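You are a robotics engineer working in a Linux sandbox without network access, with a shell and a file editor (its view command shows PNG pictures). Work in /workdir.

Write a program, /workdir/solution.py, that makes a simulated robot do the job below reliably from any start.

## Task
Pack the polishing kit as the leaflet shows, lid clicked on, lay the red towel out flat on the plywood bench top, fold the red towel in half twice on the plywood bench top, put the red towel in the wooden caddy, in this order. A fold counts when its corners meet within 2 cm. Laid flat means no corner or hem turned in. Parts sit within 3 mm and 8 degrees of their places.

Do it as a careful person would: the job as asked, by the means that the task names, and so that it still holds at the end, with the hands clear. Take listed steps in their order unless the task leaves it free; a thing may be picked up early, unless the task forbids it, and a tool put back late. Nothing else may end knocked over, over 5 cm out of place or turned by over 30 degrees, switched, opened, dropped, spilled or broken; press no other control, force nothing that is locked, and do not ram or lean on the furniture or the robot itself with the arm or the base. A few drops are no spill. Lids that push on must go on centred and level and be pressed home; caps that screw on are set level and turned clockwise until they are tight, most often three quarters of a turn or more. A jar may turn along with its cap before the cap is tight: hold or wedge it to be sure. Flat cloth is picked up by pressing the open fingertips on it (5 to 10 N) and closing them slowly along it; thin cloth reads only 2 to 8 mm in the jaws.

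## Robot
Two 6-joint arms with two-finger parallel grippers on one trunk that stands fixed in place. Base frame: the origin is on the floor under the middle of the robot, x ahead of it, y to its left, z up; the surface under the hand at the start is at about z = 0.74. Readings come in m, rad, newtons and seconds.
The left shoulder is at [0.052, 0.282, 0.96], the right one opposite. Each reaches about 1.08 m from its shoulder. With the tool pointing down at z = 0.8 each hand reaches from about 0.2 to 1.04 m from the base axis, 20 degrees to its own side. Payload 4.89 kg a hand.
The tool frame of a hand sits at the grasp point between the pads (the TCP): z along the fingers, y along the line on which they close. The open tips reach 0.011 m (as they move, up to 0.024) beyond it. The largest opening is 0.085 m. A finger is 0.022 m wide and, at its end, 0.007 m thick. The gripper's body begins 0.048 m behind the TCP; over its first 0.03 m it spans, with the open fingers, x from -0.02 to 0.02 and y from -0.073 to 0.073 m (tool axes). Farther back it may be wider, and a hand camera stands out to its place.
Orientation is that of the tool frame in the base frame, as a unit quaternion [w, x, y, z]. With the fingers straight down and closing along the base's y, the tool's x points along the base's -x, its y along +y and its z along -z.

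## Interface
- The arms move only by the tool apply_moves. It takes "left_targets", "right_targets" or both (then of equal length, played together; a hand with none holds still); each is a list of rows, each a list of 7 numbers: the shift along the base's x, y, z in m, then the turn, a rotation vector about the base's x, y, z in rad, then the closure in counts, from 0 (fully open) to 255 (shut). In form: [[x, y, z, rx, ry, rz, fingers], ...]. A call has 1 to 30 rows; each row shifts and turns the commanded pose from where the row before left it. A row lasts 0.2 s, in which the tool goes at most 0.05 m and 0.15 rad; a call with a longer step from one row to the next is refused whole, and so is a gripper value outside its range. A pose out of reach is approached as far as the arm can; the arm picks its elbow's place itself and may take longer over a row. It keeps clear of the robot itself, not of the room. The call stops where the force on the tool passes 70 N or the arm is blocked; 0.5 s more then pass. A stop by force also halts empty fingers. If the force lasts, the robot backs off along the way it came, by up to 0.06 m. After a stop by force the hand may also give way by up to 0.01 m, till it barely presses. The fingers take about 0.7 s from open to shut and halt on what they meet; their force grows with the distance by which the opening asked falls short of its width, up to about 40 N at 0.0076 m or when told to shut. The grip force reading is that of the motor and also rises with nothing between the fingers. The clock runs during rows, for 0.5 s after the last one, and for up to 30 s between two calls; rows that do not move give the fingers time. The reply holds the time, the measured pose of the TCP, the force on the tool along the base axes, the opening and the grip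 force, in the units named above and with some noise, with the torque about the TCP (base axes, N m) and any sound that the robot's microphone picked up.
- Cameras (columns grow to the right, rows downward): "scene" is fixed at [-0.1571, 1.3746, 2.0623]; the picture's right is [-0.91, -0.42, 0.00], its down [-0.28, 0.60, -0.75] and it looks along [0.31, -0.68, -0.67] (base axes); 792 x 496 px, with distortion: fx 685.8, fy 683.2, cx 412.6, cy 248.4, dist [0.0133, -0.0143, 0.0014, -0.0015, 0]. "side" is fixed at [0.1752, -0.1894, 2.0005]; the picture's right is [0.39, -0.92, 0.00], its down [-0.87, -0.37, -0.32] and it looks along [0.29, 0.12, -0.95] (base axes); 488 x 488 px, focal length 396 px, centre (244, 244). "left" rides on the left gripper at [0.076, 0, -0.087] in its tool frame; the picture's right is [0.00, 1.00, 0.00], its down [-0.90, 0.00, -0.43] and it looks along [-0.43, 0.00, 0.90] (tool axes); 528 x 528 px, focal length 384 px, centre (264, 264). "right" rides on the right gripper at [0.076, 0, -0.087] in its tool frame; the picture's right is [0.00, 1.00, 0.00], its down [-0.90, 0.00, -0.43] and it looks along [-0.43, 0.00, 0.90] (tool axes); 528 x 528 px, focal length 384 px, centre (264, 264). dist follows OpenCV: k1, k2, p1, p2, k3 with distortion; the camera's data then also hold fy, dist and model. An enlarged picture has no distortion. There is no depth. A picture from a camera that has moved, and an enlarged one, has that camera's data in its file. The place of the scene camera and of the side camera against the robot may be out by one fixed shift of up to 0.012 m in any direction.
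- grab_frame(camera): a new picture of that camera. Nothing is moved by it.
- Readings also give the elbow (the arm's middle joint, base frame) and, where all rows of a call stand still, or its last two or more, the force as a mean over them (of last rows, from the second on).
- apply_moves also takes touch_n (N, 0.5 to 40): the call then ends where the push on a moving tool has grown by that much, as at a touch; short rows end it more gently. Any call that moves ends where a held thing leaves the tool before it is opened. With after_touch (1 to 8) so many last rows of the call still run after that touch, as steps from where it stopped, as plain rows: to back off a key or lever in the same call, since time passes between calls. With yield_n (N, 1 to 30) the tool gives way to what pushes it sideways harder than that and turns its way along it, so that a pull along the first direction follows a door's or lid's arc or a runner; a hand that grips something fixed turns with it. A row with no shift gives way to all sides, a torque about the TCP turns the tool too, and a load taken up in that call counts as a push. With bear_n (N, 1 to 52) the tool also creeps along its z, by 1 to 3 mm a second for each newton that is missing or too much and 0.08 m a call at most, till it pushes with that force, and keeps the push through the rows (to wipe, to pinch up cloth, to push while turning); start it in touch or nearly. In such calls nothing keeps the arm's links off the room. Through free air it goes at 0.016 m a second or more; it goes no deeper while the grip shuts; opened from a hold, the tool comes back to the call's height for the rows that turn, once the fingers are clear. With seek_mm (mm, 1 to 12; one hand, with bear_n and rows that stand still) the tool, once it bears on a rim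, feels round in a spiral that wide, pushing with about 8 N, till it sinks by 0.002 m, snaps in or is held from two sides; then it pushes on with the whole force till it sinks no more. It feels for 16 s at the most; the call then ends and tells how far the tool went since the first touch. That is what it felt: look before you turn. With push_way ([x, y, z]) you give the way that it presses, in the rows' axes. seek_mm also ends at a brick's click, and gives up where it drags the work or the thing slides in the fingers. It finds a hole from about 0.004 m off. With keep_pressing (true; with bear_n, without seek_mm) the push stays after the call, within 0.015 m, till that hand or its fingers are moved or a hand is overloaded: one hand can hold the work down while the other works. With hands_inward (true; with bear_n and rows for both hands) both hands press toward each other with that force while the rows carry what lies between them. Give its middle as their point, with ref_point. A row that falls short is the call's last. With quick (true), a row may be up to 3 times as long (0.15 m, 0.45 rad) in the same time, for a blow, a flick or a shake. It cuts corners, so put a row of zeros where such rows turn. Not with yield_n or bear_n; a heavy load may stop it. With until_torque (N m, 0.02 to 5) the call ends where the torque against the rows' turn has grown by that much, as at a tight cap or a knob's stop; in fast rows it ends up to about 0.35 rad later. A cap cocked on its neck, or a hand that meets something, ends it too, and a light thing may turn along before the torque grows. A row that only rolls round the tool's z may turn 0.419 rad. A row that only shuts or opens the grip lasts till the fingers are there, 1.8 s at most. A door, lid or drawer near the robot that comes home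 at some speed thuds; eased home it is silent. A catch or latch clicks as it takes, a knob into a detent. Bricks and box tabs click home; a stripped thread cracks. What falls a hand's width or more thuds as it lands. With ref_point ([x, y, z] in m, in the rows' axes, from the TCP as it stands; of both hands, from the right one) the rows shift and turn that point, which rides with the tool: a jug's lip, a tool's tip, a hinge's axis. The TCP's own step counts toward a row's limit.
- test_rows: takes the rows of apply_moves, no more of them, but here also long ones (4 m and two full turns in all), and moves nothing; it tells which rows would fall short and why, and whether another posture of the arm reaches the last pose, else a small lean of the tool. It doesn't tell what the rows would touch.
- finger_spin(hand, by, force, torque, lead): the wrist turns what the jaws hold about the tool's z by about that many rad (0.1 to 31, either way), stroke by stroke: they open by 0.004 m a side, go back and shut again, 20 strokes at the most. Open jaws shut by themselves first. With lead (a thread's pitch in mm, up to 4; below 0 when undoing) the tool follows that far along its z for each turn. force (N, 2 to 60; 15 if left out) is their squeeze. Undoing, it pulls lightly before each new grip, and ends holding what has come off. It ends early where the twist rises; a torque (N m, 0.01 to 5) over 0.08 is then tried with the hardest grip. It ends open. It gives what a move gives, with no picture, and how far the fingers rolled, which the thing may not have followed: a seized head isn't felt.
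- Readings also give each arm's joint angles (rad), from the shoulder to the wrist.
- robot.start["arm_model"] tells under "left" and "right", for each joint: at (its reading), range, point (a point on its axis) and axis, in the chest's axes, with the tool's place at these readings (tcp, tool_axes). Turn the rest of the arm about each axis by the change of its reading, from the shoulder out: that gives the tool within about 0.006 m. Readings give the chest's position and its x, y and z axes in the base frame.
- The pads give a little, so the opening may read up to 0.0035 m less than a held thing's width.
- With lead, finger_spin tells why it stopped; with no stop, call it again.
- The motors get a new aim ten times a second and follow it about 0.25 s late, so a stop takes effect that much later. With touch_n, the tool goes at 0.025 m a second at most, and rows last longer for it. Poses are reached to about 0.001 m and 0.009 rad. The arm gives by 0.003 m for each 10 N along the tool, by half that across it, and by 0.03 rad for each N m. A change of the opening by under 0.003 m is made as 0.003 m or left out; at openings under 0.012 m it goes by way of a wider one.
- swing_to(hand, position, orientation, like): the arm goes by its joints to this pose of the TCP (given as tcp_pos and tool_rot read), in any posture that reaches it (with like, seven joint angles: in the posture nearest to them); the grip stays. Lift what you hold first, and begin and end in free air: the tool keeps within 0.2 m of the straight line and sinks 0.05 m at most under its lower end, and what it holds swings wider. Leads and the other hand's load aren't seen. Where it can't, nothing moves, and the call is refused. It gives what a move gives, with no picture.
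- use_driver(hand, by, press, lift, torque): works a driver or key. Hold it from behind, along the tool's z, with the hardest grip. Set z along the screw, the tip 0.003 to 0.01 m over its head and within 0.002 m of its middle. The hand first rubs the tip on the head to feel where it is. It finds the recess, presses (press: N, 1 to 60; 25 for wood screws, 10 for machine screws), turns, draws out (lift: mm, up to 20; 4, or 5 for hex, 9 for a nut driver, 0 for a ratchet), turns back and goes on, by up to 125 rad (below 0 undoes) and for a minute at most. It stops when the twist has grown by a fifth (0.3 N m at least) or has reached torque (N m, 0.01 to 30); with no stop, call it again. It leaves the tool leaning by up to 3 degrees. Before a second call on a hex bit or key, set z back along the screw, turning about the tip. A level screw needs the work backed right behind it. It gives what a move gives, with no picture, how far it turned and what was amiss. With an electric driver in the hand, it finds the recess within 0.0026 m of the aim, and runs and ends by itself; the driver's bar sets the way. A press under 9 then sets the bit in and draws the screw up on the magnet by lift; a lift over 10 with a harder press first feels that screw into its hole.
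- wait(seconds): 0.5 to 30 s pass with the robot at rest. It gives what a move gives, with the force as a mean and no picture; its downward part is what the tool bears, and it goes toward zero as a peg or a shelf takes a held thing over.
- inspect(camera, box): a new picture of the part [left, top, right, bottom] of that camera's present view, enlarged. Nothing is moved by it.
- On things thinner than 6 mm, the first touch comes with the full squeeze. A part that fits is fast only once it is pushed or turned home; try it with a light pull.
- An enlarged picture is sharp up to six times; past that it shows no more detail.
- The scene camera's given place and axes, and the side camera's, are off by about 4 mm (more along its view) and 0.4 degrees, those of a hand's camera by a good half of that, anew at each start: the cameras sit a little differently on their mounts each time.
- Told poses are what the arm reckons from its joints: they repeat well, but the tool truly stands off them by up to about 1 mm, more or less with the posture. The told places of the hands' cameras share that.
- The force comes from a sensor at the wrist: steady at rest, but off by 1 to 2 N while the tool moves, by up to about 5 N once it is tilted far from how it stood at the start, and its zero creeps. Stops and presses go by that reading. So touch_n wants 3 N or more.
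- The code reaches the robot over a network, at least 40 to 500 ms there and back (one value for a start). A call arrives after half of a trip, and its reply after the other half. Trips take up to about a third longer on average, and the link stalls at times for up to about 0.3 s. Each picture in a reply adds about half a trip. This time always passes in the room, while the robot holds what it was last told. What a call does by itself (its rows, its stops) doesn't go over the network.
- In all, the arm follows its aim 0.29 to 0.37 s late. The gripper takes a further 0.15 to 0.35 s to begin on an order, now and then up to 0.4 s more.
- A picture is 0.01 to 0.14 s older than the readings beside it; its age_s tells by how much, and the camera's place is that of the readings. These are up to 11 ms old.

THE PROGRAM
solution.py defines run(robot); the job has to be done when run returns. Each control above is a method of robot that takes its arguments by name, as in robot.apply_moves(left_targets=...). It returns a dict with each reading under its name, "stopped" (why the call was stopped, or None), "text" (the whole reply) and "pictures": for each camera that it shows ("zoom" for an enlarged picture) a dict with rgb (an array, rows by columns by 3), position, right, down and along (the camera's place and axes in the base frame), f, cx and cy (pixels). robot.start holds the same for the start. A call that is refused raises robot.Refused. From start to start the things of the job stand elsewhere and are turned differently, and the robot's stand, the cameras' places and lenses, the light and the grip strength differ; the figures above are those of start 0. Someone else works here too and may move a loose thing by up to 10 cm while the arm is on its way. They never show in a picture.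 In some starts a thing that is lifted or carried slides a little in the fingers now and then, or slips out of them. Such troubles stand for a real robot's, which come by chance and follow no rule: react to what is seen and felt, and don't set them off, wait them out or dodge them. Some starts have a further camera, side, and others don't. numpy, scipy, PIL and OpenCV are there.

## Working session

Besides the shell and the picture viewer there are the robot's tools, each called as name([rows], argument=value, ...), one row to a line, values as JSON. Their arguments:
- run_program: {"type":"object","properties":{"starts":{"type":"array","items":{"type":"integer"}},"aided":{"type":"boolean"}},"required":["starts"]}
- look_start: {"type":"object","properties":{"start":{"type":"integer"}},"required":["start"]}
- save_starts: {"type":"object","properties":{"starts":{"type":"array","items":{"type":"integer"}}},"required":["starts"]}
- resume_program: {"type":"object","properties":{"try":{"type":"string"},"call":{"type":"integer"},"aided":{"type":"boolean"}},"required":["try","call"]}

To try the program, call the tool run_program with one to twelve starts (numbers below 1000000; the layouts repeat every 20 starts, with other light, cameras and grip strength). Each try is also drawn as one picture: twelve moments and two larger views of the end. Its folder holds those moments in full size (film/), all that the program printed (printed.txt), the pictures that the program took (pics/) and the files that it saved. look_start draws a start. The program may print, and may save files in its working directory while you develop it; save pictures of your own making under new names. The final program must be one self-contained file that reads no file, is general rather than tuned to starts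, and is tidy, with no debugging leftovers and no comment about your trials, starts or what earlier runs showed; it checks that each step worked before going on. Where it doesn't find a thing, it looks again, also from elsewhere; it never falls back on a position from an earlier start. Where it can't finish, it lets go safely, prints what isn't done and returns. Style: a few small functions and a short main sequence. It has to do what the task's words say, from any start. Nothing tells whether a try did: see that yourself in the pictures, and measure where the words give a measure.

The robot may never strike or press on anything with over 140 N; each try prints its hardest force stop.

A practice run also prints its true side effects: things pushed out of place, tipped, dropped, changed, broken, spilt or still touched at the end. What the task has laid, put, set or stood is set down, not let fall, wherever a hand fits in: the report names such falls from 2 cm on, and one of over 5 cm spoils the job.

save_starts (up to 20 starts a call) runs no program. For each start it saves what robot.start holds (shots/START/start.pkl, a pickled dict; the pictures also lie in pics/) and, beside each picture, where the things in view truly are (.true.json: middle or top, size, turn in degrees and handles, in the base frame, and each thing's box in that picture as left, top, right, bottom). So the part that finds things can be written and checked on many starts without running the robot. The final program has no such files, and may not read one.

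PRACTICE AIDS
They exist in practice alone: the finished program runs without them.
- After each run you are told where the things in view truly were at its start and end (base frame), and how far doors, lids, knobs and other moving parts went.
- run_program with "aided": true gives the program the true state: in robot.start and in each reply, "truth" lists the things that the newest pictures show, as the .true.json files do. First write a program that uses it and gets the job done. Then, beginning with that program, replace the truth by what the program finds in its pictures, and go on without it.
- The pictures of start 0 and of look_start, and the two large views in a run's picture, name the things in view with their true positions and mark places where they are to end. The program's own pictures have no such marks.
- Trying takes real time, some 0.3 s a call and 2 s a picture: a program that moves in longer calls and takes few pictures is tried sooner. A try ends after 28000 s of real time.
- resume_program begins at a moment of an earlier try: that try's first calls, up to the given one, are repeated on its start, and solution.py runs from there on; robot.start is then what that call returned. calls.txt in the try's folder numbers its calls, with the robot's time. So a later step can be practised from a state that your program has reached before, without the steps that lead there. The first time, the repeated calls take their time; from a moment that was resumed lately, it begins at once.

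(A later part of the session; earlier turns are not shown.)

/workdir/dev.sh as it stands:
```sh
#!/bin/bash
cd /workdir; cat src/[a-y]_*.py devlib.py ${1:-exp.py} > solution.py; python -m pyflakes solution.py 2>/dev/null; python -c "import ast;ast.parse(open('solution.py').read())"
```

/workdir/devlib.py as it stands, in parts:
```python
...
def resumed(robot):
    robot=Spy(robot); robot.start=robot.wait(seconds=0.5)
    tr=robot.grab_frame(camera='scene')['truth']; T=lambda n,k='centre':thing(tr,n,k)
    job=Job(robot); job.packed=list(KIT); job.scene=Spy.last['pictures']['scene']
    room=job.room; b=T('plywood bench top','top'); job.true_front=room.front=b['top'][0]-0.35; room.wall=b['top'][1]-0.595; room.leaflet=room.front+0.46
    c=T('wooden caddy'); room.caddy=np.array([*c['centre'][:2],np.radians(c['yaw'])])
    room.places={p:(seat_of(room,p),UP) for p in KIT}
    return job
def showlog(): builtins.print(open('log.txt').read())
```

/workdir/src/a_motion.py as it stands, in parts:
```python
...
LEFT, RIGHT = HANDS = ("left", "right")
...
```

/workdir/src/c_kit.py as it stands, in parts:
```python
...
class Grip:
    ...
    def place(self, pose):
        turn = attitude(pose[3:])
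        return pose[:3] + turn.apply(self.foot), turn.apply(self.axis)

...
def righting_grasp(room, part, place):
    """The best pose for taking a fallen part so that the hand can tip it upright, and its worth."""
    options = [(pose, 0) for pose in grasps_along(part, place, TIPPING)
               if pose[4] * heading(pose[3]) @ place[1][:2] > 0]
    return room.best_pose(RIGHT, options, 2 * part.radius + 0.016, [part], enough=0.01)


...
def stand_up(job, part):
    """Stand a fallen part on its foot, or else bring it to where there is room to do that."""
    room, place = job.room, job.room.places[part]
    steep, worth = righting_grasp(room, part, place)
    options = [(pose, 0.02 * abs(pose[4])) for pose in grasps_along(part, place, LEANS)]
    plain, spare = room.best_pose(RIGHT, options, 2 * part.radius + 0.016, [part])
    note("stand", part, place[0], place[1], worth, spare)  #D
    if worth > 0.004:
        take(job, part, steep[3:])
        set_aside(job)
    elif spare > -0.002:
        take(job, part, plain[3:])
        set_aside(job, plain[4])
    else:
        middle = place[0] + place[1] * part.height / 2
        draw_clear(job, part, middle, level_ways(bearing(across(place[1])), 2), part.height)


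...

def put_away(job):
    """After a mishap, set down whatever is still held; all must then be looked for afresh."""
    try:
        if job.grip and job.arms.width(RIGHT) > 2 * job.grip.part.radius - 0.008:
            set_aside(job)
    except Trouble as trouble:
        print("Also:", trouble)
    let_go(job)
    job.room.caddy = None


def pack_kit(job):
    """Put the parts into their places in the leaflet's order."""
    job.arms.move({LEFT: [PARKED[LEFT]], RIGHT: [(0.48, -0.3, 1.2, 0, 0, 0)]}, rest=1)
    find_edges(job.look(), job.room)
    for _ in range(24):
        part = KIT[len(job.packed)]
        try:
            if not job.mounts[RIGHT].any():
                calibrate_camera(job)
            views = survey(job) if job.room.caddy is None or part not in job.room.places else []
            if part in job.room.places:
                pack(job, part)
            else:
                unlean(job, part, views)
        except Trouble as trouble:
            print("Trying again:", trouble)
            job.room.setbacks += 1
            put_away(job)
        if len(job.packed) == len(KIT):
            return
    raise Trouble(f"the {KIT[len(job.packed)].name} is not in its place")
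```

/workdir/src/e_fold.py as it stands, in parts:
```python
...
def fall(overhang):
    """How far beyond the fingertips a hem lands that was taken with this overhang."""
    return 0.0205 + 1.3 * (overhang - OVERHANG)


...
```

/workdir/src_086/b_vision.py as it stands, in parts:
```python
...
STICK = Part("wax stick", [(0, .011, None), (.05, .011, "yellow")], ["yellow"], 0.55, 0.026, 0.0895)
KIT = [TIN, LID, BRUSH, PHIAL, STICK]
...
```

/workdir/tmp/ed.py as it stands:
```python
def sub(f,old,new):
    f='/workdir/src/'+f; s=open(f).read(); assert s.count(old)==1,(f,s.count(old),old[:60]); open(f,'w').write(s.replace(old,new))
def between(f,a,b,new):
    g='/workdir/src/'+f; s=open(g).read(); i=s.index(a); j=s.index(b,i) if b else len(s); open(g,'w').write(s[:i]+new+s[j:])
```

run_program(starts=[120,122,126,127,128,130,131,133,134,135,136,137], aided=true)

```text
start 120: the program ran to its end; ended at 911 s after 392 calls; force stops 0; side effects: none; picture: runs/097_start120/film.png
truly, at the start (base frame, m): wooden caddy middle [0.595, -0.324, 0.755], turned -96.0 degrees; wax tin middle [0.707, -0.134, 0.755], turned -45.0 degrees; round waxing brush middle [0.563, -0.15, 0.776], turned -95.0 degrees; phial of polish middle [0.395, -0.145, 0.776], turned -18.0 degrees; carnauba stick middle [0.437, -0.082, 0.765], turned 133.0 degrees; tin lid middle [0.604, -0.01, 0.745], turned 83.0 degrees; red towel middle [0.523, 0.196, 0.744], its own corners [[0.484, 0.167, 0.742], [0.386, 0.011, 0.741], [0.522, 0.238, 0.742], [0.672, 0.373, 0.741]], 68% lying open; plywood bench top top [0.69, 0.015, 0.74], turned -90.0 degrees; wooden caddy top [0.559, -0.32, 0.745], turned -96.0 degrees; leaflet middle [0.907, -0.102, 0.873], turned -88.0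 degrees
truly, at the end (base frame, m): wooden caddy middle [0.592, -0.328, 0.755], turned -97.0 degrees; wax tin middle [0.713, -0.265, 0.767], turned -80.0 degrees; round waxing brush middle [0.704, -0.327, 0.788], turned -54.0 degrees; phial of polish middle [0.698, -0.383, 0.788], turned 62.0 degrees; carnauba stick middle [0.692, -0.429, 0.777], turned -14.0 degrees; tin lid middle [0.713, -0.265, 0.78], turned 83.0 degrees; red towel middle [0.551, -0.322, 0.748], its own corners [[0.642, -0.258, 0.75], [0.642, -0.26, 0.748], [0.64, -0.263, 0.746], [0.638, -0.259, 0.751]], 26% lying open; plywood bench top top [0.69, 0.015, 0.74], turned -90.0 degrees; wooden caddy top [0.555, -0.323, 0.745], turned -97.0 degrees
#22 Trying again: the wax tin slipped out
#140 Trying again: the wax stick slipped out
#154 Trying again: the wax stick slipped out
#183 Trying again: the wax stick slipped out
spreads 6 slides 2 gaps 1:7 1:7 2:10 2:10 2:11 Y:5

start 122: the program ran to its end; ended at 811 s after 365 calls; force stops 0; side effects: none; picture: runs/097_start122/film.png
truly, at the start (base frame, m): wooden caddy middle [0.619, -0.336, 0.755], turned 6.0 degrees; wax tin middle [0.819, 0.041, 0.755], turned 124.0 degrees; round waxing brush middle [0.794, -0.154, 0.776], turned 0.0 degrees; phial of polish middle [0.518, -0.114, 0.776], turned -86.0 degrees; carnauba stick middle [0.698, 0.013, 0.765], turned -165.0 degrees; tin lid middle [0.837, -0.061, 0.745], turned -80.0 degrees; red towel middle [0.689, 0.226, 0.744], its own corners [[0.65, 0.197, 0.742], [0.552, 0.041, 0.741], [0.688, 0.268, 0.742], [0.838, 0.403, 0.741]], 68% lying open; plywood bench top top [0.79, 0.015, 0.74], turned -90.0 degrees; wooden caddy top [0.623, -0.373, 0.745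], turned 6.0 degrees; leaflet middle [1.008, -0.115, 0.873], turned -94.0 degrees
truly, at the end (base frame, m): wooden caddy middle [0.619, -0.336, 0.755], turned 6.0 degrees; wax tin middle [0.531, -0.232, 0.767], turned 143.0 degrees; round waxing brush middle [0.593, -0.226, 0.788], turned 11.0 degrees; phial of polish middle [0.648, -0.22, 0.788], turned -75.0 degrees; carnauba stick middle [0.696, -0.214, 0.777], turned -143.0 degrees; tin lid middle [0.531, -0.232, 0.779], turned -84.0 degrees; red towel middle [0.626, -0.384, 0.748], its own corners [[0.549, -0.466, 0.749], [0.555, -0.462, 0.748], [0.552, -0.463, 0.746], [0.558, -0.462, 0.753]], 26% lying open; plywood bench top top [0.79, 0.015, 0.74], turned -90.0 degrees; wooden caddy top [0.623, -0.373, 0.745], turned 6.0 degrees
#25 Trying again: the wax tin slipped out
#41 Trying again: the wax tin slipped out
#81 Trying again: the tin lid slipped out
spreads 5 slides 3 gaps 1:3 1:2 2:11 2:11 2:11 Y:9

start 126: the program ran to its end; ended at 869 s after 347 calls; force stops 0; side effects: none; picture: runs/097_start126/film.png
truly, at the start (base frame, m): wooden caddy middle [0.752, -0.422, 0.755], turned 88.0 degrees; wax tin middle [0.884, -0.216, 0.755], turned -97.0 degrees; round waxing brush middle [0.691, -0.214, 0.776], turned 116.0 degrees; phial of polish middle [0.752, -0.241, 0.776], turned -125.0 degrees; carnauba stick middle [0.701, -0.108, 0.765], turned 82.0 degrees; tin lid middle [0.851, -0.098, 0.745], turned 179.0 degrees; red towel middle [0.776, 0.108, 0.744], its own corners [[0.745, 0.07, 0.742], [0.684, -0.102, 0.745], [0.766, 0.148, 0.742], [0.882, 0.313, 0.741]], 68% lying open; plywood bench top top [0.89, -0.085, 0.74], turned -90.0 degrees; wooden caddy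 top [0.789, -0.424, 0.745], turned 88.0 degrees
truly, at the end (base frame, m): wooden caddy middle [0.751, -0.422, 0.755], turned 87.0 degrees; wax tin middle [0.636, -0.494, 0.767], turned -129.0 degrees; round waxing brush middle [0.638, -0.431, 0.788], turned 36.0 degrees; phial of polish middle [0.64, -0.376, 0.788], turned 156.0 degrees; carnauba stick middle [0.642, -0.328, 0.777], turned 171.0 degrees; tin lid middle [0.636, -0.494, 0.779], turned 180.0 degrees; red towel middle [0.786, -0.423, 0.749], its own corners [[0.705, -0.493, 0.751], [0.703, -0.493, 0.748], [0.702, -0.497, 0.746], [0.712, -0.494, 0.755]], 26% lying open; plywood bench top top [0.89, -0.085, 0.74], turned -90.0 degrees; wooden caddy top [0.788, -0.423, 0.745], turned 87.0 degrees
#16 Trying again: the wax tin is not where it was
#59 Trying again: the tin lid slipped out
#149 Trying again: the wax stick slipped out
spreads 6 slides 2 gaps 1:5 1:5 2:7 2:6 2:7 Y:10

start 127: the program ran to its end; ended at 1024 s after 483 calls; force stops 0; side effects: none; picture: runs/097_start127/film.png
truly, at the start (base frame, m): wooden caddy middle [0.691, -0.268, 0.755], turned -91.0 degrees; wax tin middle [0.771, -0.012, 0.755], turned 172.0 degrees; round waxing brush middle [0.864, -0.079, 0.776], turned -67.0 degrees; phial of polish middle [0.599, -0.038, 0.776], turned 176.0 degrees; carnauba stick middle [0.666, -0.062, 0.765], turned 42.0 degrees; tin lid middle [0.766, -0.098, 0.745], turned 88.0 degrees; red towel middle [0.695, 0.205, 0.744], its own corners [[0.653, 0.179, 0.742], [0.539, 0.035, 0.741], [0.698, 0.246, 0.742], [0.861, 0.365, 0.741]], 68% lying open; plywood bench top top [0.84, 0.015, 0.74], turned -90.0 degrees; wooden caddy top [0.654, -0.268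, 0.745], turned -91.0 degrees
truly, at the end (base frame, m): wooden caddy middle [0.693, -0.269, 0.755], turned -92.0 degrees; wax tin middle [0.807, -0.196, 0.767], turned -167.0 degrees; round waxing brush middle [0.805, -0.259, 0.788], turned 13.0 degrees; phial of polish middle [0.803, -0.314, 0.788], turned -104.0 degrees; carnauba stick middle [0.802, -0.362, 0.777], turned 49.0 degrees; tin lid middle [0.807, -0.196, 0.779], turned 19.0 degrees; red towel middle [0.653, -0.269, 0.748], its own corners [[0.736, -0.195, 0.749], [0.734, -0.199, 0.748], [0.736, -0.199, 0.746], [0.73, -0.194, 0.751]], 26% lying open; plywood bench top top [0.84, 0.015, 0.74], turned -90.0 degrees; wooden caddy top [0.656, -0.268, 0.745], turned -92.0 degrees
#22 Trying again: the wax tin is not where it was
#142 Trying again: the wax stick slipped out
#278 Trying again: the wax stick slipped out
#312 Trying again: the wax stick slipped out
spreads 4 slides 3 gaps 1:2 1:2 2:8 2:8 2:8 Y:7

start 128: the program ran to its end; ended at 811 s after 338 calls; force stops 0; side effects: none; picture: runs/097_start128/film.png
truly, at the start (base frame, m): wooden caddy middle [0.721, -0.292, 0.755], turned 104.0 degrees; wax tin middle [0.878, -0.03, 0.755], turned -172.0 degrees; round waxing brush middle [0.534, -0.042, 0.776], turned -161.0 degrees; phial of polish middle [0.717, 0.006, 0.776], turned 72.0 degrees; carnauba stick middle [0.634, -0.023, 0.765], turned -69.0 degrees; tin lid middle [0.731, -0.092, 0.745], turned 98.0 degrees; red towel middle [0.719, 0.257, 0.744], its own corners [[0.676, 0.234, 0.742], [0.555, 0.096, 0.741], [0.725, 0.299, 0.742], [0.893, 0.409, 0.741]], 67% lying open; plywood bench top top [0.84, 0.015, 0.74], turned -90.0 degrees; wooden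 caddy top [0.757, -0.283, 0.745], turned 104.0 degrees
truly, at the end (base frame, m): wooden caddy middle [0.721, -0.292, 0.755], turned 104.0 degrees; wax tin middle [0.631, -0.394, 0.767], turned 135.0 degrees; round waxing brush middle [0.616, -0.333, 0.788], turned 142.0 degrees; phial of polish middle [0.602, -0.279, 0.788], turned 15.0 degrees; carnauba stick middle [0.59, -0.233, 0.777], turned -137.0 degrees; tin lid middle [0.631, -0.394, 0.779], turned -36.0 degrees; red towel middle [0.755, -0.288, 0.749], its own corners [[0.668, -0.225, 0.752], [0.665, -0.225, 0.749], [0.664, -0.224, 0.746], [0.668, -0.231, 0.756]], 26% lying open; plywood bench top top [0.84, 0.015, 0.74], turned -90.0 degrees; wooden caddy top [0.757, -0.283, 0.745], turned 104.0 degrees
#22 Trying again: the wax tin slipped out
#65 Trying again: the tin lid slipped out
spreads 4 slides 4 gaps 1:3 1:4 2:4 2:4 2:4 Y:8

start 130: the program ran to its end; ended at 712 s after 363 calls; force stops 0; side effects: none; picture: runs/097_start130/film.png
truly, at the start (base frame, m): wooden caddy middle [0.634, -0.356, 0.755], turned 8.0 degrees; wax tin middle [0.715, -0.032, 0.755], turned 105.0 degrees; round waxing brush middle [0.514, -0.144, 0.776], turned 138.0 degrees; phial of polish middle [0.372, 0.093, 0.776], turned 69.0 degrees; carnauba stick middle [0.446, -0.052, 0.765], turned 125.0 degrees; tin lid middle [0.661, -0.138, 0.745], turned 99.0 degrees; red towel middle [0.558, 0.226, 0.744], its own corners [[0.532, 0.184, 0.742], [0.494, 0.005, 0.741], [0.543, 0.265, 0.742], [0.636, 0.444, 0.741]], 68% lying open; plywood bench top top [0.69, 0.015, 0.74], turned -90.0 degrees; wooden caddy top [0.639, -0.392, 0.745], turned 8.0 degrees
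truly, at the end (base frame, m): wooden caddy middle [0.634, -0.356, 0.755], turned 8.0 degrees; wax tin middle [0.542, -0.257, 0.767], turned 105.0 degrees; round waxing brush middle [0.604, -0.248, 0.788], turned 150.0 degrees; phial of polish middle [0.658, -0.24, 0.788], turned 81.0 degrees; carnauba stick middle [0.706, -0.233, 0.777], turned 148.0 degrees; tin lid middle [0.542, -0.257, 0.779], turned -148.0 degrees; red towel middle [0.641, -0.397, 0.749], its own corners [[0.724, -0.468, 0.753], [0.726, -0.463, 0.75], [0.727, -0.459, 0.746], [0.723, -0.463, 0.755]], 26% lying open; plywood bench top top [0.69, 0.015, 0.74], turned -90.0 degrees; wooden caddy top [0.639, -0.393, 0.745], turned 8.0 degrees
#46 Trying again: the tin lid slipped out
#67 Trying again: the tin lid slipped out
#107 Trying again: the tin lid is not where it was
spreads 4 slides 3 gaps 1:2 1:3 2:11 2:10 2:11 Y:9

start 131: the program ran to its end; ended at 711 s after 341 calls; force stops 0; side effects: none; picture: runs/097_start131/film.png
truly, at the start (base frame, m): wooden caddy middle [0.684, -0.364, 0.755], turned -31.0 degrees; wax tin middle [0.761, -0.022, 0.755], turned -90.0 degrees; round waxing brush middle [0.59, -0.05, 0.776], turned 129.0 degrees; phial of polish middle [0.5, -0.086, 0.776], turned -31.0 degrees; carnauba stick middle [0.521, -0.033, 0.765], turned -73.0 degrees; tin lid middle [0.789, -0.107, 0.745], turned 138.0 degrees; red towel middle [0.668, 0.239, 0.744], its own corners [[0.622, 0.222, 0.742], [0.485, 0.099, 0.741], [0.678, 0.28, 0.742], [0.859, 0.37, 0.741]], 68% lying open; plywood bench top top [0.79, 0.015, 0.74], turned -90.0 degrees; wooden caddy top [0.665, -0.396, 0.745], turned -31.0 degrees
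truly, at the end (base frame, m): wooden caddy middle [0.683, -0.362, 0.755], turned -31.0 degrees; wax tin middle [0.676, -0.227, 0.767], turned -80.0 degrees; round waxing brush middle [0.729, -0.259, 0.788], turned 117.0 degrees; phial of polish middle [0.776, -0.288, 0.788], turned -77.0 degrees; carnauba stick middle [0.818, -0.312, 0.777], turned -96.0 degrees; tin lid middle [0.676, -0.227, 0.779], turned 115.0 degrees; red towel middle [0.666, -0.388, 0.749], its own corners [[0.774, -0.371, 0.749], [0.773, -0.368, 0.748], [0.772, -0.369, 0.746], [0.772, -0.368, 0.754]], 26% lying open; plywood bench top top [0.79, 0.015, 0.74], turned -90.0 degrees; wooden caddy top [0.664, -0.394, 0.745], turned -31.0 degrees
#49 Trying again: the tin lid slipped out
#65 Trying again: the tin lid slipped out
spreads 5 slides 4 gaps 1:3 1:3 2:5 2:5 2:5 Y:3

start 133: the program ran to its end; ended at 750 s after 350 calls; force stops 0; side effects: none; picture: runs/097_start133/film.png
truly, at the start (base frame, m): wooden caddy middle [0.678, -0.313, 0.755], turned -90.0 degrees; wax tin middle [0.824, -0.116, 0.755], turned -46.0 degrees; round waxing brush middle [0.561, -0.14, 0.776], turned -112.0 degrees; phial of polish middle [0.627, -0.086, 0.776], turned 107.0 degrees; carnauba stick middle [0.667, -0.155, 0.765], turned 68.0 degrees; tin lid middle [0.721, -0.086, 0.745], turned 87.0 degrees; red towel middle [0.69, 0.194, 0.744], its own corners [[0.659, 0.155, 0.742], [0.603, -0.019, 0.741], [0.678, 0.234, 0.742], [0.789, 0.402, 0.741]], 68% lying open; plywood bench top top [0.84, -0.035, 0.74], turned -90.0 degrees; wooden caddy top [0.641, -0.313, 0.745], turned -90.0 degrees; leaflet middle [0.997, -0.235, 0.873], turned -97.0 degrees
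truly, at the end (base frame, m): wooden caddy middle [0.678, -0.312, 0.755], turned -89.0 degrees; wax tin middle [0.789, -0.234, 0.767], turned -47.0 degrees; round waxing brush middle [0.79, -0.296, 0.788], turned 76.0 degrees; phial of polish middle [0.79, -0.351, 0.788], turned 27.0 degrees; carnauba stick middle [0.791, -0.4, 0.777], turned 68.0 degrees; tin lid middle [0.789, -0.234, 0.779], turned 86.0 degrees; red towel middle [0.639, -0.311, 0.749], its own corners [[0.717, -0.23, 0.751], [0.715, -0.236, 0.748], [0.718, -0.236, 0.746], [0.713, -0.231, 0.753]], 25% lying open; plywood bench top top [0.84, -0.035, 0.74], turned -90.0 degrees; wooden caddy top [0.641, -0.312, 0.745], turned -89.0 degrees
#48 Trying again: the tin lid slipped out
#92 Trying again: the brush slipped out
spreads 6 slides 3 gaps 1:5 1:4 2:9 2:10 2:9 Y:7

start 134: the program ran to its end; ended at 739 s after 341 calls; force stops 0; side effects: none; picture: runs/097_start134/film.png
truly, at the start (base frame, m): wooden caddy middle [0.575, -0.339, 0.755], turned -116.0 degrees; wax tin middle [0.695, -0.104, 0.755], turned 71.0 degrees; round waxing brush middle [0.612, 0.009, 0.776], turned -165.0 degrees; phial of polish middle [0.433, -0.056, 0.776], turned 111.0 degrees; carnauba stick middle [0.387, 0.111, 0.765], turned 179.0 degrees; tin lid middle [0.568, -0.09, 0.745], turned -49.0 degrees; red towel middle [0.577, 0.262, 0.744], its own corners [[0.532, 0.242, 0.742], [0.403, 0.112, 0.741], [0.586, 0.303, 0.742], [0.761, 0.402, 0.741]], 68% lying open; plywood bench top top [0.69, 0.015, 0.74], turned -90.0 degrees; wooden caddy top [0.542, -0.323, 0.745], turned -116.0 degrees; leaflet middle [0.893, -0.034, 0.873], turned -91.0 degrees
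truly, at the end (base frame, m): wooden caddy middle [0.575, -0.339, 0.755], turned -117.0 degrees; wax tin middle [0.71, -0.321, 0.767], turned 69.0 degrees; round waxing brush middle [0.681, -0.377, 0.788], turned -120.0 degrees; phial of polish middle [0.656, -0.426, 0.788], turned 168.0 degrees; carnauba stick middle [0.635, -0.468, 0.777], turned -112.0 degrees; tin lid middle [0.71, -0.321, 0.779], turned -108.0 degrees; red towel middle [0.538, -0.32, 0.749], its own corners [[0.646, -0.295, 0.75], [0.64, -0.293, 0.748], [0.643, -0.292, 0.746], [0.641, -0.287, 0.752]], 26% lying open; plywood bench top top [0.69, 0.015, 0.74], turned -90.0 degrees; wooden caddy top [0.542, -0.323, 0.745], turned -117.0 degrees
#24 Trying again: the wax tin slipped out
#65 Trying again: the tin lid slipped out
spreads 5 slides 3 gaps 1:4 1:5 2:9 2:9 2:9 Y:9

start 135: the program ran to its end; ended at 751 s after 349 calls; force stops 0; side effects: none; picture: runs/097_start135/film.png
truly, at the start (base frame, m): wooden caddy middle [0.723, -0.358, 0.755], turned -103.0 degrees; wax tin middle [0.846, -0.157, 0.755], turned 164.0 degrees; round waxing brush middle [0.76, -0.032, 0.776], turned 125.0 degrees; phial of polish middle [0.642, -0.089, 0.776], turned 41.0 degrees; carnauba stick middle [0.584, -0.157, 0.765], turned 52.0 degrees; tin lid middle [0.749, -0.114, 0.745], turned -14.0 degrees; red towel middle [0.735, 0.186, 0.744], its own corners [[0.7, 0.151, 0.742], [0.624, -0.017, 0.741], [0.728, 0.227, 0.742], [0.857, 0.381, 0.741]], 68% lying open; plywood bench top top [0.84, -0.035, 0.74], turned -90.0 degrees; wooden caddy top [0.687, -0.35, 0.745], turned -103.0 degrees; leaflet middle [1.059, -0.222, 0.873], turned -86.0 degrees
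truly, at the end (base frame, m): wooden caddy middle [0.723, -0.357, 0.755], turned -104.0 degrees; wax tin middle [0.851, -0.31, 0.767], turned 164.0 degrees; round waxing brush middle [0.835, -0.371, 0.788], turned -167.0 degrees; phial of polish middle [0.822, -0.425, 0.788], turned 110.0 degrees; carnauba stick middle [0.81, -0.471, 0.777], turned -3.0 degrees; tin lid middle [0.851, -0.31, 0.779], turned -61.0 degrees; red towel middle [0.688, -0.347, 0.749], its own corners [[0.787, -0.296, 0.755], [0.783, -0.299, 0.75], [0.784, -0.3, 0.749], [0.778, -0.295, 0.754]], 26% lying open; plywood bench top top [0.84, -0.035, 0.74], turned -90.0 degrees; wooden caddy top [0.687, -0.348, 0.745], turned -104.0 degrees
#121 Trying again: the wax stick slipped out
#154 Trying again: the wax stick slipped out
spreads 5 slides 3 gaps 1:3 1:3 2:8 2:9 2:8 Y:9

start 136: the program ran to its end; ended at 703 s after 335 calls; force stops 0; side effects: none; picture: runs/097_start136/film.png
truly, at the start (base frame, m): wooden caddy middle [0.582, -0.327, 0.755], turned -122.0 degrees; wax tin middle [0.688, -0.065, 0.755], turned -87.0 degrees; round waxing brush middle [0.526, -0.062, 0.776], turned 159.0 degrees; phial of polish middle [0.644, 0.077, 0.776], turned 157.0 degrees; carnauba stick middle [0.375, -0.044, 0.765], turned -132.0 degrees; tin lid middle [0.604, -0.084, 0.745], turned 119.0 degrees; red towel middle [0.553, 0.244, 0.744], its own corners [[0.521, 0.206, 0.742], [0.461, 0.032, 0.741], [0.542, 0.284, 0.742], [0.657, 0.45, 0.741]], 68% lying open; plywood bench top top [0.69, 0.015, 0.74], turned -90.0 degrees; wooden caddy top [0.551, -0.308, 0.745], turned -122.0 degrees; leaflet middle [0.898, -0.194, 0.873], turned -92.0 degrees
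truly, at the end (base frame, m): wooden caddy middle [0.583, -0.327, 0.755], turned -122.0 degrees; wax tin middle [0.719, -0.322, 0.767], turned -86.0 degrees; round waxing brush middle [0.685, -0.376, 0.788], turned -155.0 degrees; phial of polish middle [0.655, -0.422, 0.788], turned -146.0 degrees; carnauba stick middle [0.63, -0.462, 0.777], turned -151.0 degrees; tin lid middle [0.719, -0.322, 0.779], turned 72.0 degrees; red towel middle [0.55, -0.309, 0.748], its own corners [[0.659, -0.282, 0.749], [0.656, -0.287, 0.747], [0.655, -0.292, 0.746], [0.653, -0.279, 0.751]], 27% lying open; plywood bench top top [0.69, 0.015, 0.74], turned -90.0 degrees; wooden caddy top [0.552, -0.308, 0.745], turned -122.0 degrees
#49 Trying again: the tin lid slipped out
#138 Trying again: the wax stick slipped out
spreads 5 slides 3 gaps 1:7 1:6 2:11 2:11 2:10 Y:13

start 137: the program ran to its end; ended at 822 s after 404 calls; force stops 0; side effects: none; picture: runs/097_start137/film.png
truly, at the start (base frame, m): wooden caddy middle [0.683, -0.376, 0.755], turned 18.0 degrees; wax tin middle [0.778, -0.049, 0.755], turned -3.0 degrees; round waxing brush middle [0.584, -0.07, 0.776], turned -38.0 degrees; phial of polish middle [0.485, -0.049, 0.776], turned -170.0 degrees; carnauba stick middle [0.6, -0.148, 0.765], turned -24.0 degrees; tin lid middle [0.693, -0.005, 0.745], turned 99.0 degrees; red towel middle [0.629, 0.244, 0.744], its own corners [[0.595, 0.209, 0.742], [0.524, 0.039, 0.741], [0.621, 0.285, 0.742], [0.746, 0.443, 0.741]], 68% lying open; plywood bench top top [0.79, 0.015, 0.74], turned -90.0 degrees; wooden caddy top [0.694, -0.411, 0.745], turned 18.0 degrees
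truly, at the end (base frame, m): wooden caddy middle [0.683, -0.376, 0.755], turned 18.0 degrees; wax tin middle [0.576, -0.293, 0.767], turned -3.0 degrees; round waxing brush middle [0.635, -0.273, 0.788], turned -27.0 degrees; phial of polish middle [0.687, -0.257, 0.788], turned -170.0 degrees; carnauba stick middle [0.733, -0.242, 0.777], turned -108.0 degrees; tin lid middle [0.576, -0.293, 0.779], turned 99.0 degrees; red towel middle [0.694, -0.414, 0.749], its own corners [[0.792, -0.466, 0.749], [0.791, -0.459, 0.748], [0.787, -0.459, 0.746], [0.79, -0.46, 0.752]], 26% lying open; plywood bench top top [0.79, 0.015, 0.74], turned -90.0 degrees; wooden caddy top [0.694, -0.411, 0.745], turned 18.0 degrees
#124 Trying again: the wax stick slipped out
#205 Trying again: the wax stick slipped out
spreads 4 slides 4 gaps 1:5 1:6 2:9 2:8 2:8 Y:8
```

```bash
cd /workdir
cp -r src src_097; awk -F'[# ]' '$2>135 && $2<330' runs/097_start127/log.txt | grep -v "track" | cut -c1-170; python tmp/f2.py 097
```

```text
#142 DROP wax stick 19 21
#142 Trying again: the wax stick slipped out
#146 stand wax stick [ 0.71 -0.28  0.76] [ 0.65 -0.76  0.  ] -0.016 0.006
#160 aside [ 0.1  0.5 -0.4] [ 0.72 -0.05  0.77  0.    0.2   0.  ]
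#164 stand wax stick [ 0.69 -0.05  0.75] [1. 0. 0.] -0.092 0.020
#179 aside [ 0.4 -0.8 -0.5] [ 0.72 -0.05  0.77  2.2  -0.    0.  ]
#183 stand wax stick [ 0.7  -0.03  0.75] [ 0.58 -0.82  0.  ] 0.003 0.020
#194 aside [ 0.2 -0.3  0.3] [ 0.72 -0.05  0.77  2.2  -0.    0.  ]
#198 stand wax stick [ 0.7  -0.03  0.75] [ 0.58 -0.82  0.  ] 0.003 0.020
#212 aside [-0.2  0.3 -0.2] [ 0.72 -0.05  0.77  2.2  -0.    0.  ]
#216 stand wax stick [ 0.7  -0.03  0.75] [ 0.58 -0.82  0.  ] 0.003 0.020
#232 aside [ 0.2 -0.3  0.6] [ 0.72 -0.05  0.77  2.2  -0.    0.  ]
#236 stand wax stick [ 0.7  -0.03  0.75] [ 0.58 -0.82  0.  ] 0.003 0.020
#250 aside [-0.1 -0.1  0.2] [ 0.72 -0.05  0.77  2.2  -0.    0.  ]
#254 stand wax stick [ 0.7  -0.03  0.75] [ 0.61 -0.79  0.  ] 0.003 0.020
#265 aside [-0.3 -0.6  0.6] [ 0.72 -0.05  0.77  2.2  -0.    0.  ]
#269 stand wax stick [ 0.7  -0.03  0.75] [ 0.58 -0.82  0.  ] 0.003 0.020
#278 ! apply_moves stopped in row 18 (right hand): the held thing left the tool; the commanded pose is now the measured one []
#278 Trying again: the wax stick slipped out
#282 stand wax stick [ 0.73 -0.03  0.75] [-0.7  -0.72  0.  ] 0.010 0.020
#296 aside [ 0.4 -0.1 -0.1] [ 0.72 -0.07  0.77 -1.6   1.07  0.  ]
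#312 DROP wax stick 18 20
#312 Trying again: the wax stick slipped out
fold 1 12 mean [ 0.75 20.86  0.29 -3.83  0.35  0.79 18.  ] sd [2.22 1.09 1.03 1.93 2.23 0.11 1.35]
[1] [0.75 0.14] res 2.22
[1, 2] [0.75 0.23 0.4 ] res 2.18
[1, 2, 4] [ 0.75  0.41  0.63 -0.26] res 2.12
[1, 2, 3, 4] [ 0.75  0.43  0.64 -0.04 -0.25] res 2.12
[1, 2, 3, 4, 5] [ 0.75  0.18  0.81  0.16 -0.22 -8.87] res 1.94
[6] [0.75 0.51] res 2.11
[4] [ 0.75 -0.12] res 2.21
[[19 20 20 20 20 21 22 22 22 22 23 23]
 [ 0 -2 -4  4  2  2 -1  3  2  1  0  1]
 [-4  2 -2 -3  2  2  3  0  2  3  1 -1]]
fold 2 12 mean [ 4.17 19.99  0.12 -2.75 -0.69  0.78 16.5 ] sd [3.24 1.45 0.82 1.57 2.72 0.19 1.27]
[1] [ 4.17 -0.82] res 3.02
[1, 2] [ 4.17 -0.83 -0.66] res 2.97
[1, 2, 4] [ 4.17 -0.69  0.15 -0.37] res 2.88
[1, 2, 3, 4] [ 4.17 -0.59 -0.3   0.36 -0.36] res 2.85
[1, 2, 3, 4, 5] [  4.17  -0.6   -1.3   -0.47   1.15 -19.62] res 2.58
[6] [ 4.17 -0.74] res 3.1
[4] [ 4.17 -0.41] res 3.05
[[17 19 19 19 19 20 20 20 21 21 23 23]
 [ 6  7  4  2  6  9 -4  6  4  6  2  1]
 [-5  0  2 -3 -4 -2  0 -4  2  3 -1  2]]
```

View /workdir/runs/097_start127/film.png

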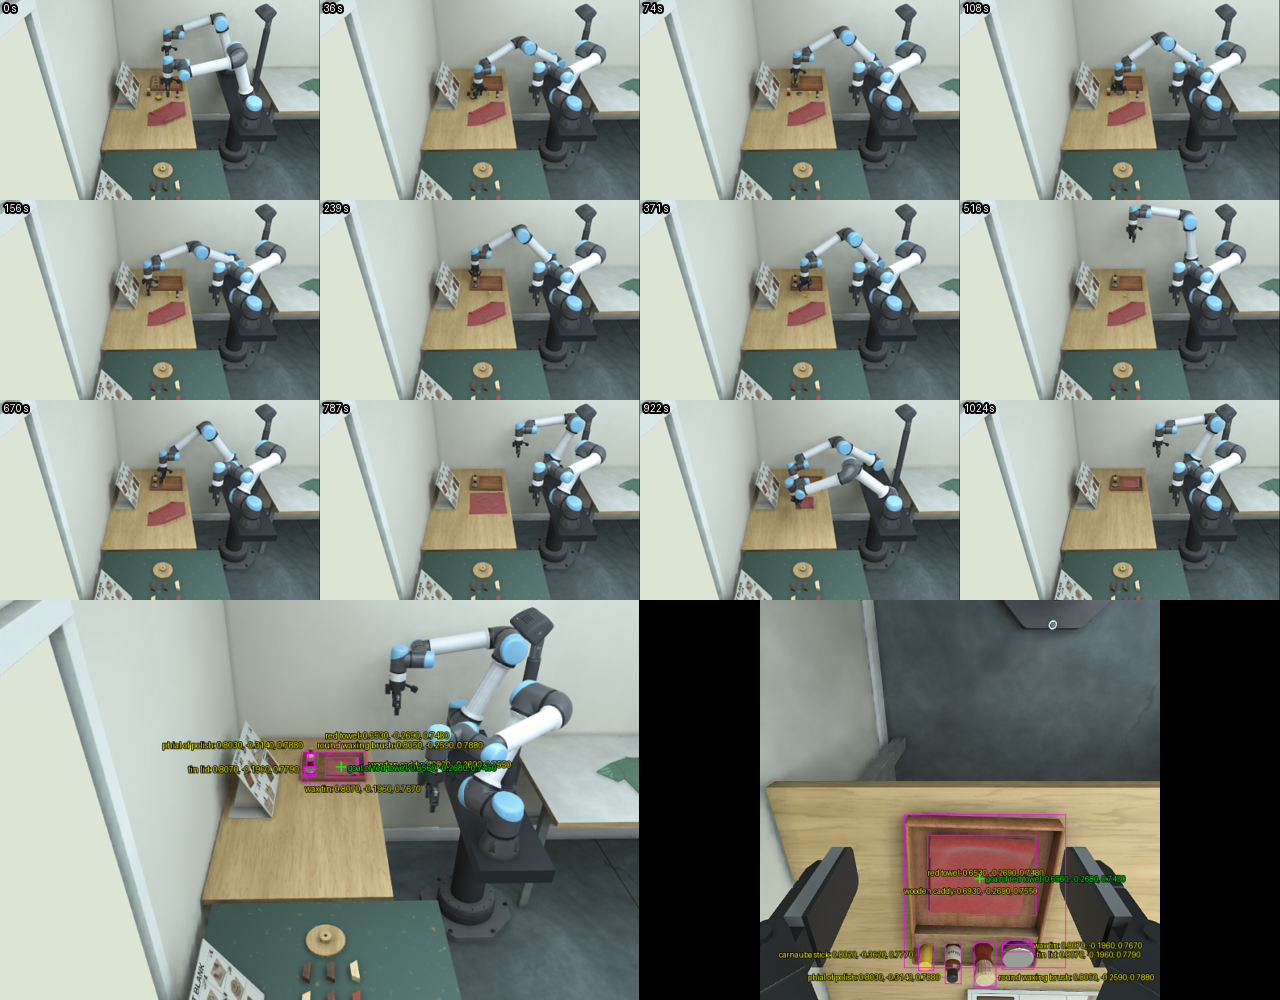

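```bash
cd /workdir/tmp; cat > e1.py <<'E'
from ed import *
sub('c_kit.py','''    room, place = job.room, job.room.places[part]
    steep, worth = righting_grasp(room, part, place)
''','''    room, place = job.room, job.room.places[part]
    if part is STICK:                       # its ends are alike
        flipped = place[0] + part.height * place[1], -place[1]
        room.places[part] = place = max(place, flipped, key=lambda way: righting_grasp(room, part, way)[1])
    steep, worth = righting_grasp(room, part, place)
''')
sub('c_kit.py','''            job.room.setbacks += 1
            put_away(job)
''','''            put_away(job)
        job.room.setbacks += part not in job.packed
''')
E
python e1.py; cd ..; cat > exp_r.py <<'E'
def begin(job): pass
def run(robot):
    job=resumed(robot); job.packed=KIT[:4]; job.mounts[RIGHT][0]=1e-6; job.room.caddy=None
    pack_kit(job); showlog()
E
./dev.sh exp_r.py; cat exp_drop.py
```

```text
real_carry=carry; DROPPED=[]
def carry(job,goal):
    part=job.grip.part
    if DROPPED.count(part)>=(2 if part in (TIN,LID) else 1) or job.room.level(goal)<BLOCK_TOP: return real_carry(job,goal)
    DROPPED.append(part); arms=job.arms; go=arms.go
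    def cut(hand,*w,**o):
        k=int(RNG.integers(2,len(w))); w=w[:k+2]; wd=arms.asked[RIGHT]; op=arms.width(RIGHT)+0.008
        go(hand,*w,step=o['step'],width=[wd if i<k-2 else op for i in range(len(w))],rest=2); job.grip=None
        note('DROP',part,k,len(w)); return False
    arms.go=cut
    try: real_carry(job,goal)
    finally: del arms.go
def begin(job): pass
SEEN=[]
def print(*a):
    log(f'#{Spy.n}',*a); SEEN.append(str(a[-1]))
    if SEEN[-3:]==SEEN[-1:]*3 or len(SEEN)>16: raise SystemError
def run(robot):
    global RNG
    RNG=np.random.default_rng(int(robot.start['right_tcp_pos'][0]*1e4)+int(robot.start['pictures']['right']['rgb'].sum()))
    job=Job(Spy(robot))
    try: pack_kit(job); builtins.print('OK',[s for s in SEEN if 'slipped' not in s])
    except (Trouble,SystemError) as t: builtins.print('FAILED',Spy.n,[s for s in SEEN if 'slipped' not in s])
```

resume_program(try="097_start127", call=181, aided=true)

```text
start 127: the program ran to its end; ended at 525 s after 73 calls; force stops 0; side effects: none; picture: runs/098_start127/film.png
truly, at the start (base frame, m): wooden caddy middle [0.691, -0.268, 0.755], turned -91.0 degrees; wax tin middle [0.771, -0.012, 0.755], turned 172.0 degrees; round waxing brush middle [0.864, -0.079, 0.776], turned -67.0 degrees; phial of polish middle [0.599, -0.038, 0.776], turned 176.0 degrees; carnauba stick middle [0.666, -0.062, 0.765], turned 42.0 degrees; tin lid middle [0.766, -0.098, 0.745], turned 88.0 degrees; red towel middle [0.695, 0.205, 0.744], its own corners [[0.653, 0.179, 0.742], [0.539, 0.035, 0.741], [0.698, 0.246, 0.742], [0.861, 0.365, 0.741]], 68% lying open; plywood bench top top [0.84, 0.015, 0.74], turned -90.0 degrees; wooden caddy top [0.654, -0.268, 0.745], turned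 -91.0 degrees
truly, at the end (base frame, m): wooden caddy middle [0.693, -0.267, 0.755], turned -92.0 degrees; wax tin middle [0.808, -0.194, 0.767], turned -167.0 degrees; round waxing brush middle [0.806, -0.258, 0.788], turned 13.0 degrees; phial of polish middle [0.804, -0.312, 0.788], turned -103.0 degrees; carnauba stick middle [0.802, -0.36, 0.777], turned -47.0 degrees; tin lid middle [0.808, -0.194, 0.779], turned 19.0 degrees; red towel middle [0.695, 0.205, 0.744], its own corners [[0.653, 0.179, 0.742], [0.539, 0.035, 0.741], [0.698, 0.246, 0.742], [0.861, 0.365, 0.741]], 68% lying open; plywood bench top top [0.84, 0.015, 0.74], turned -90.0 degrees; wooden caddy top [0.656, -0.266, 0.745], turned -92.0 degrees; leaflet middle [1.058, -0.077, 0.873], turned -92.0 degrees
#37 Trying again: the caddy has moved
#6 stand wax stick [ 0.73 -0.07  0.75] [-0.6  0.8  0. ] 0.010 0.020
#8 track wax stick 0.936 [-0.5 -0.8  0. ]
#10 track wax stick 0.940 [ 0.1 -0.1  0. ]
#17 aside [-0.1  0.3 -0.6] [ 0.66 -0.07  0.77 -1.4   1.07  0.  ]
#25 track wax stick 0.917 [-0.1 -1.2  0. ]
#27 track wax stick 0.927 [-0.3 -0.2 -0. ]
#30 track wax stick 0.940 [-0.2 -0.   0. ]
#37 Trying again: the caddy has moved
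#42 aside [-0.2  0.1 -0. ] [ 0.66 -0.05  0.79  1.4  -0.    0.  ]
#52 track wax stick 0.917 [ 0.3 -1.   0. ]
#54 track wax stick 0.928 [ 0.  -0.1 -0. ]
#57 track wax stick 0.941 [-0.3  0.   0. ]
#65 down wax stick 0.012
#66 seek wax stick [ 0.9 -0.3  0.4]
```

```bash
cd /workdir; ls runs/098_start127/pics | head -80 | tr '\n' ' '; cat pick.py; grep -c "caddy has moved" runs/09*/printed.txt runs/086*/printed.txt runs/08[23]*/printed.txt | grep -v ":0"
```

```text
221_scene.json 221_scene.png 223_right.json 223_right.png 225_right.json 225_right.png 227_right.json 227_right.png 229_right.json 229_right.png 242_right.json 242_right.png 244_right.json 244_right.png 246_right.json 246_right.png 248_right.json 248_right.png 251_right.json 251_right.png 259_right.json 259_right.png 271_right.json 271_right.png 273_right.json 273_right.png 275_right.json 275_right.png 277_right.json 277_right.png 280_right.json 280_right.png 288_right.json 288_right.png import sys,glob
from PIL import Image,ImageDraw
# usage: pick.py cols size run:num[:crop] ...
cols,sz=int(sys.argv[1]),int(sys.argv[2]); it=sys.argv[3:]
W=Image.new('RGB',(cols*sz,sz*((len(it)+cols-1)//cols)))
for i,s in enumerate(it):
    r,n,*c=s.split(':'); f=[f for f in sorted(glob.glob(f'/workdir/runs/{r.replace("_","_start")}/pics/{n}*.png'))][0]
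    im=Image.open(f).convert('RGB')
    if c: im=im.crop((84,0,444,360))
    im=im.resize((sz,int(sz*im.size[1]/im.size[0])),Image.LANCZOS); ImageDraw.Draw(im).text((3,3),s,fill=(0,255,255)); W.paste(im,((i%cols)*sz,(i//cols)*sz))
W.save('/workdir/tmp/sheet.png')
runs/098_start127/printed.txt:2
```

```bash
cd /workdir; python pick.py 3 420 098_127:251 098_127:259 098_127:288; cat runs/098_start127/calls.txt | sed -n 248,262p
```

```text
248 513.0 s apply_moves
249 514.7 s apply_moves
250 516.5 s apply_moves
251 520.2 s apply_moves
252 521.5 s apply_moves
253 523.7 s apply_moves
254 525.0 s apply_moves
```

View /workdir/tmp/sheet.png

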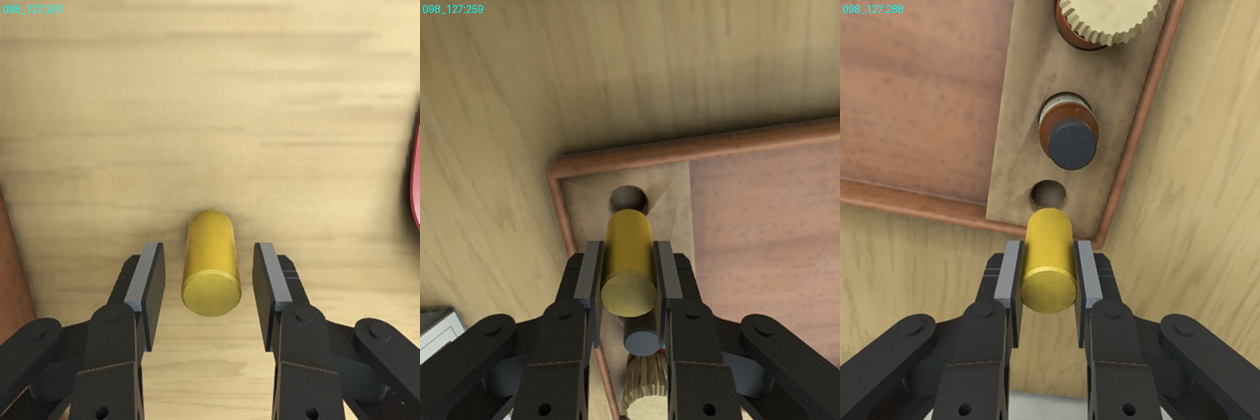

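```bash
cd /workdir; ./dev.sh exp_drop.py
```

```text
(no output)
```

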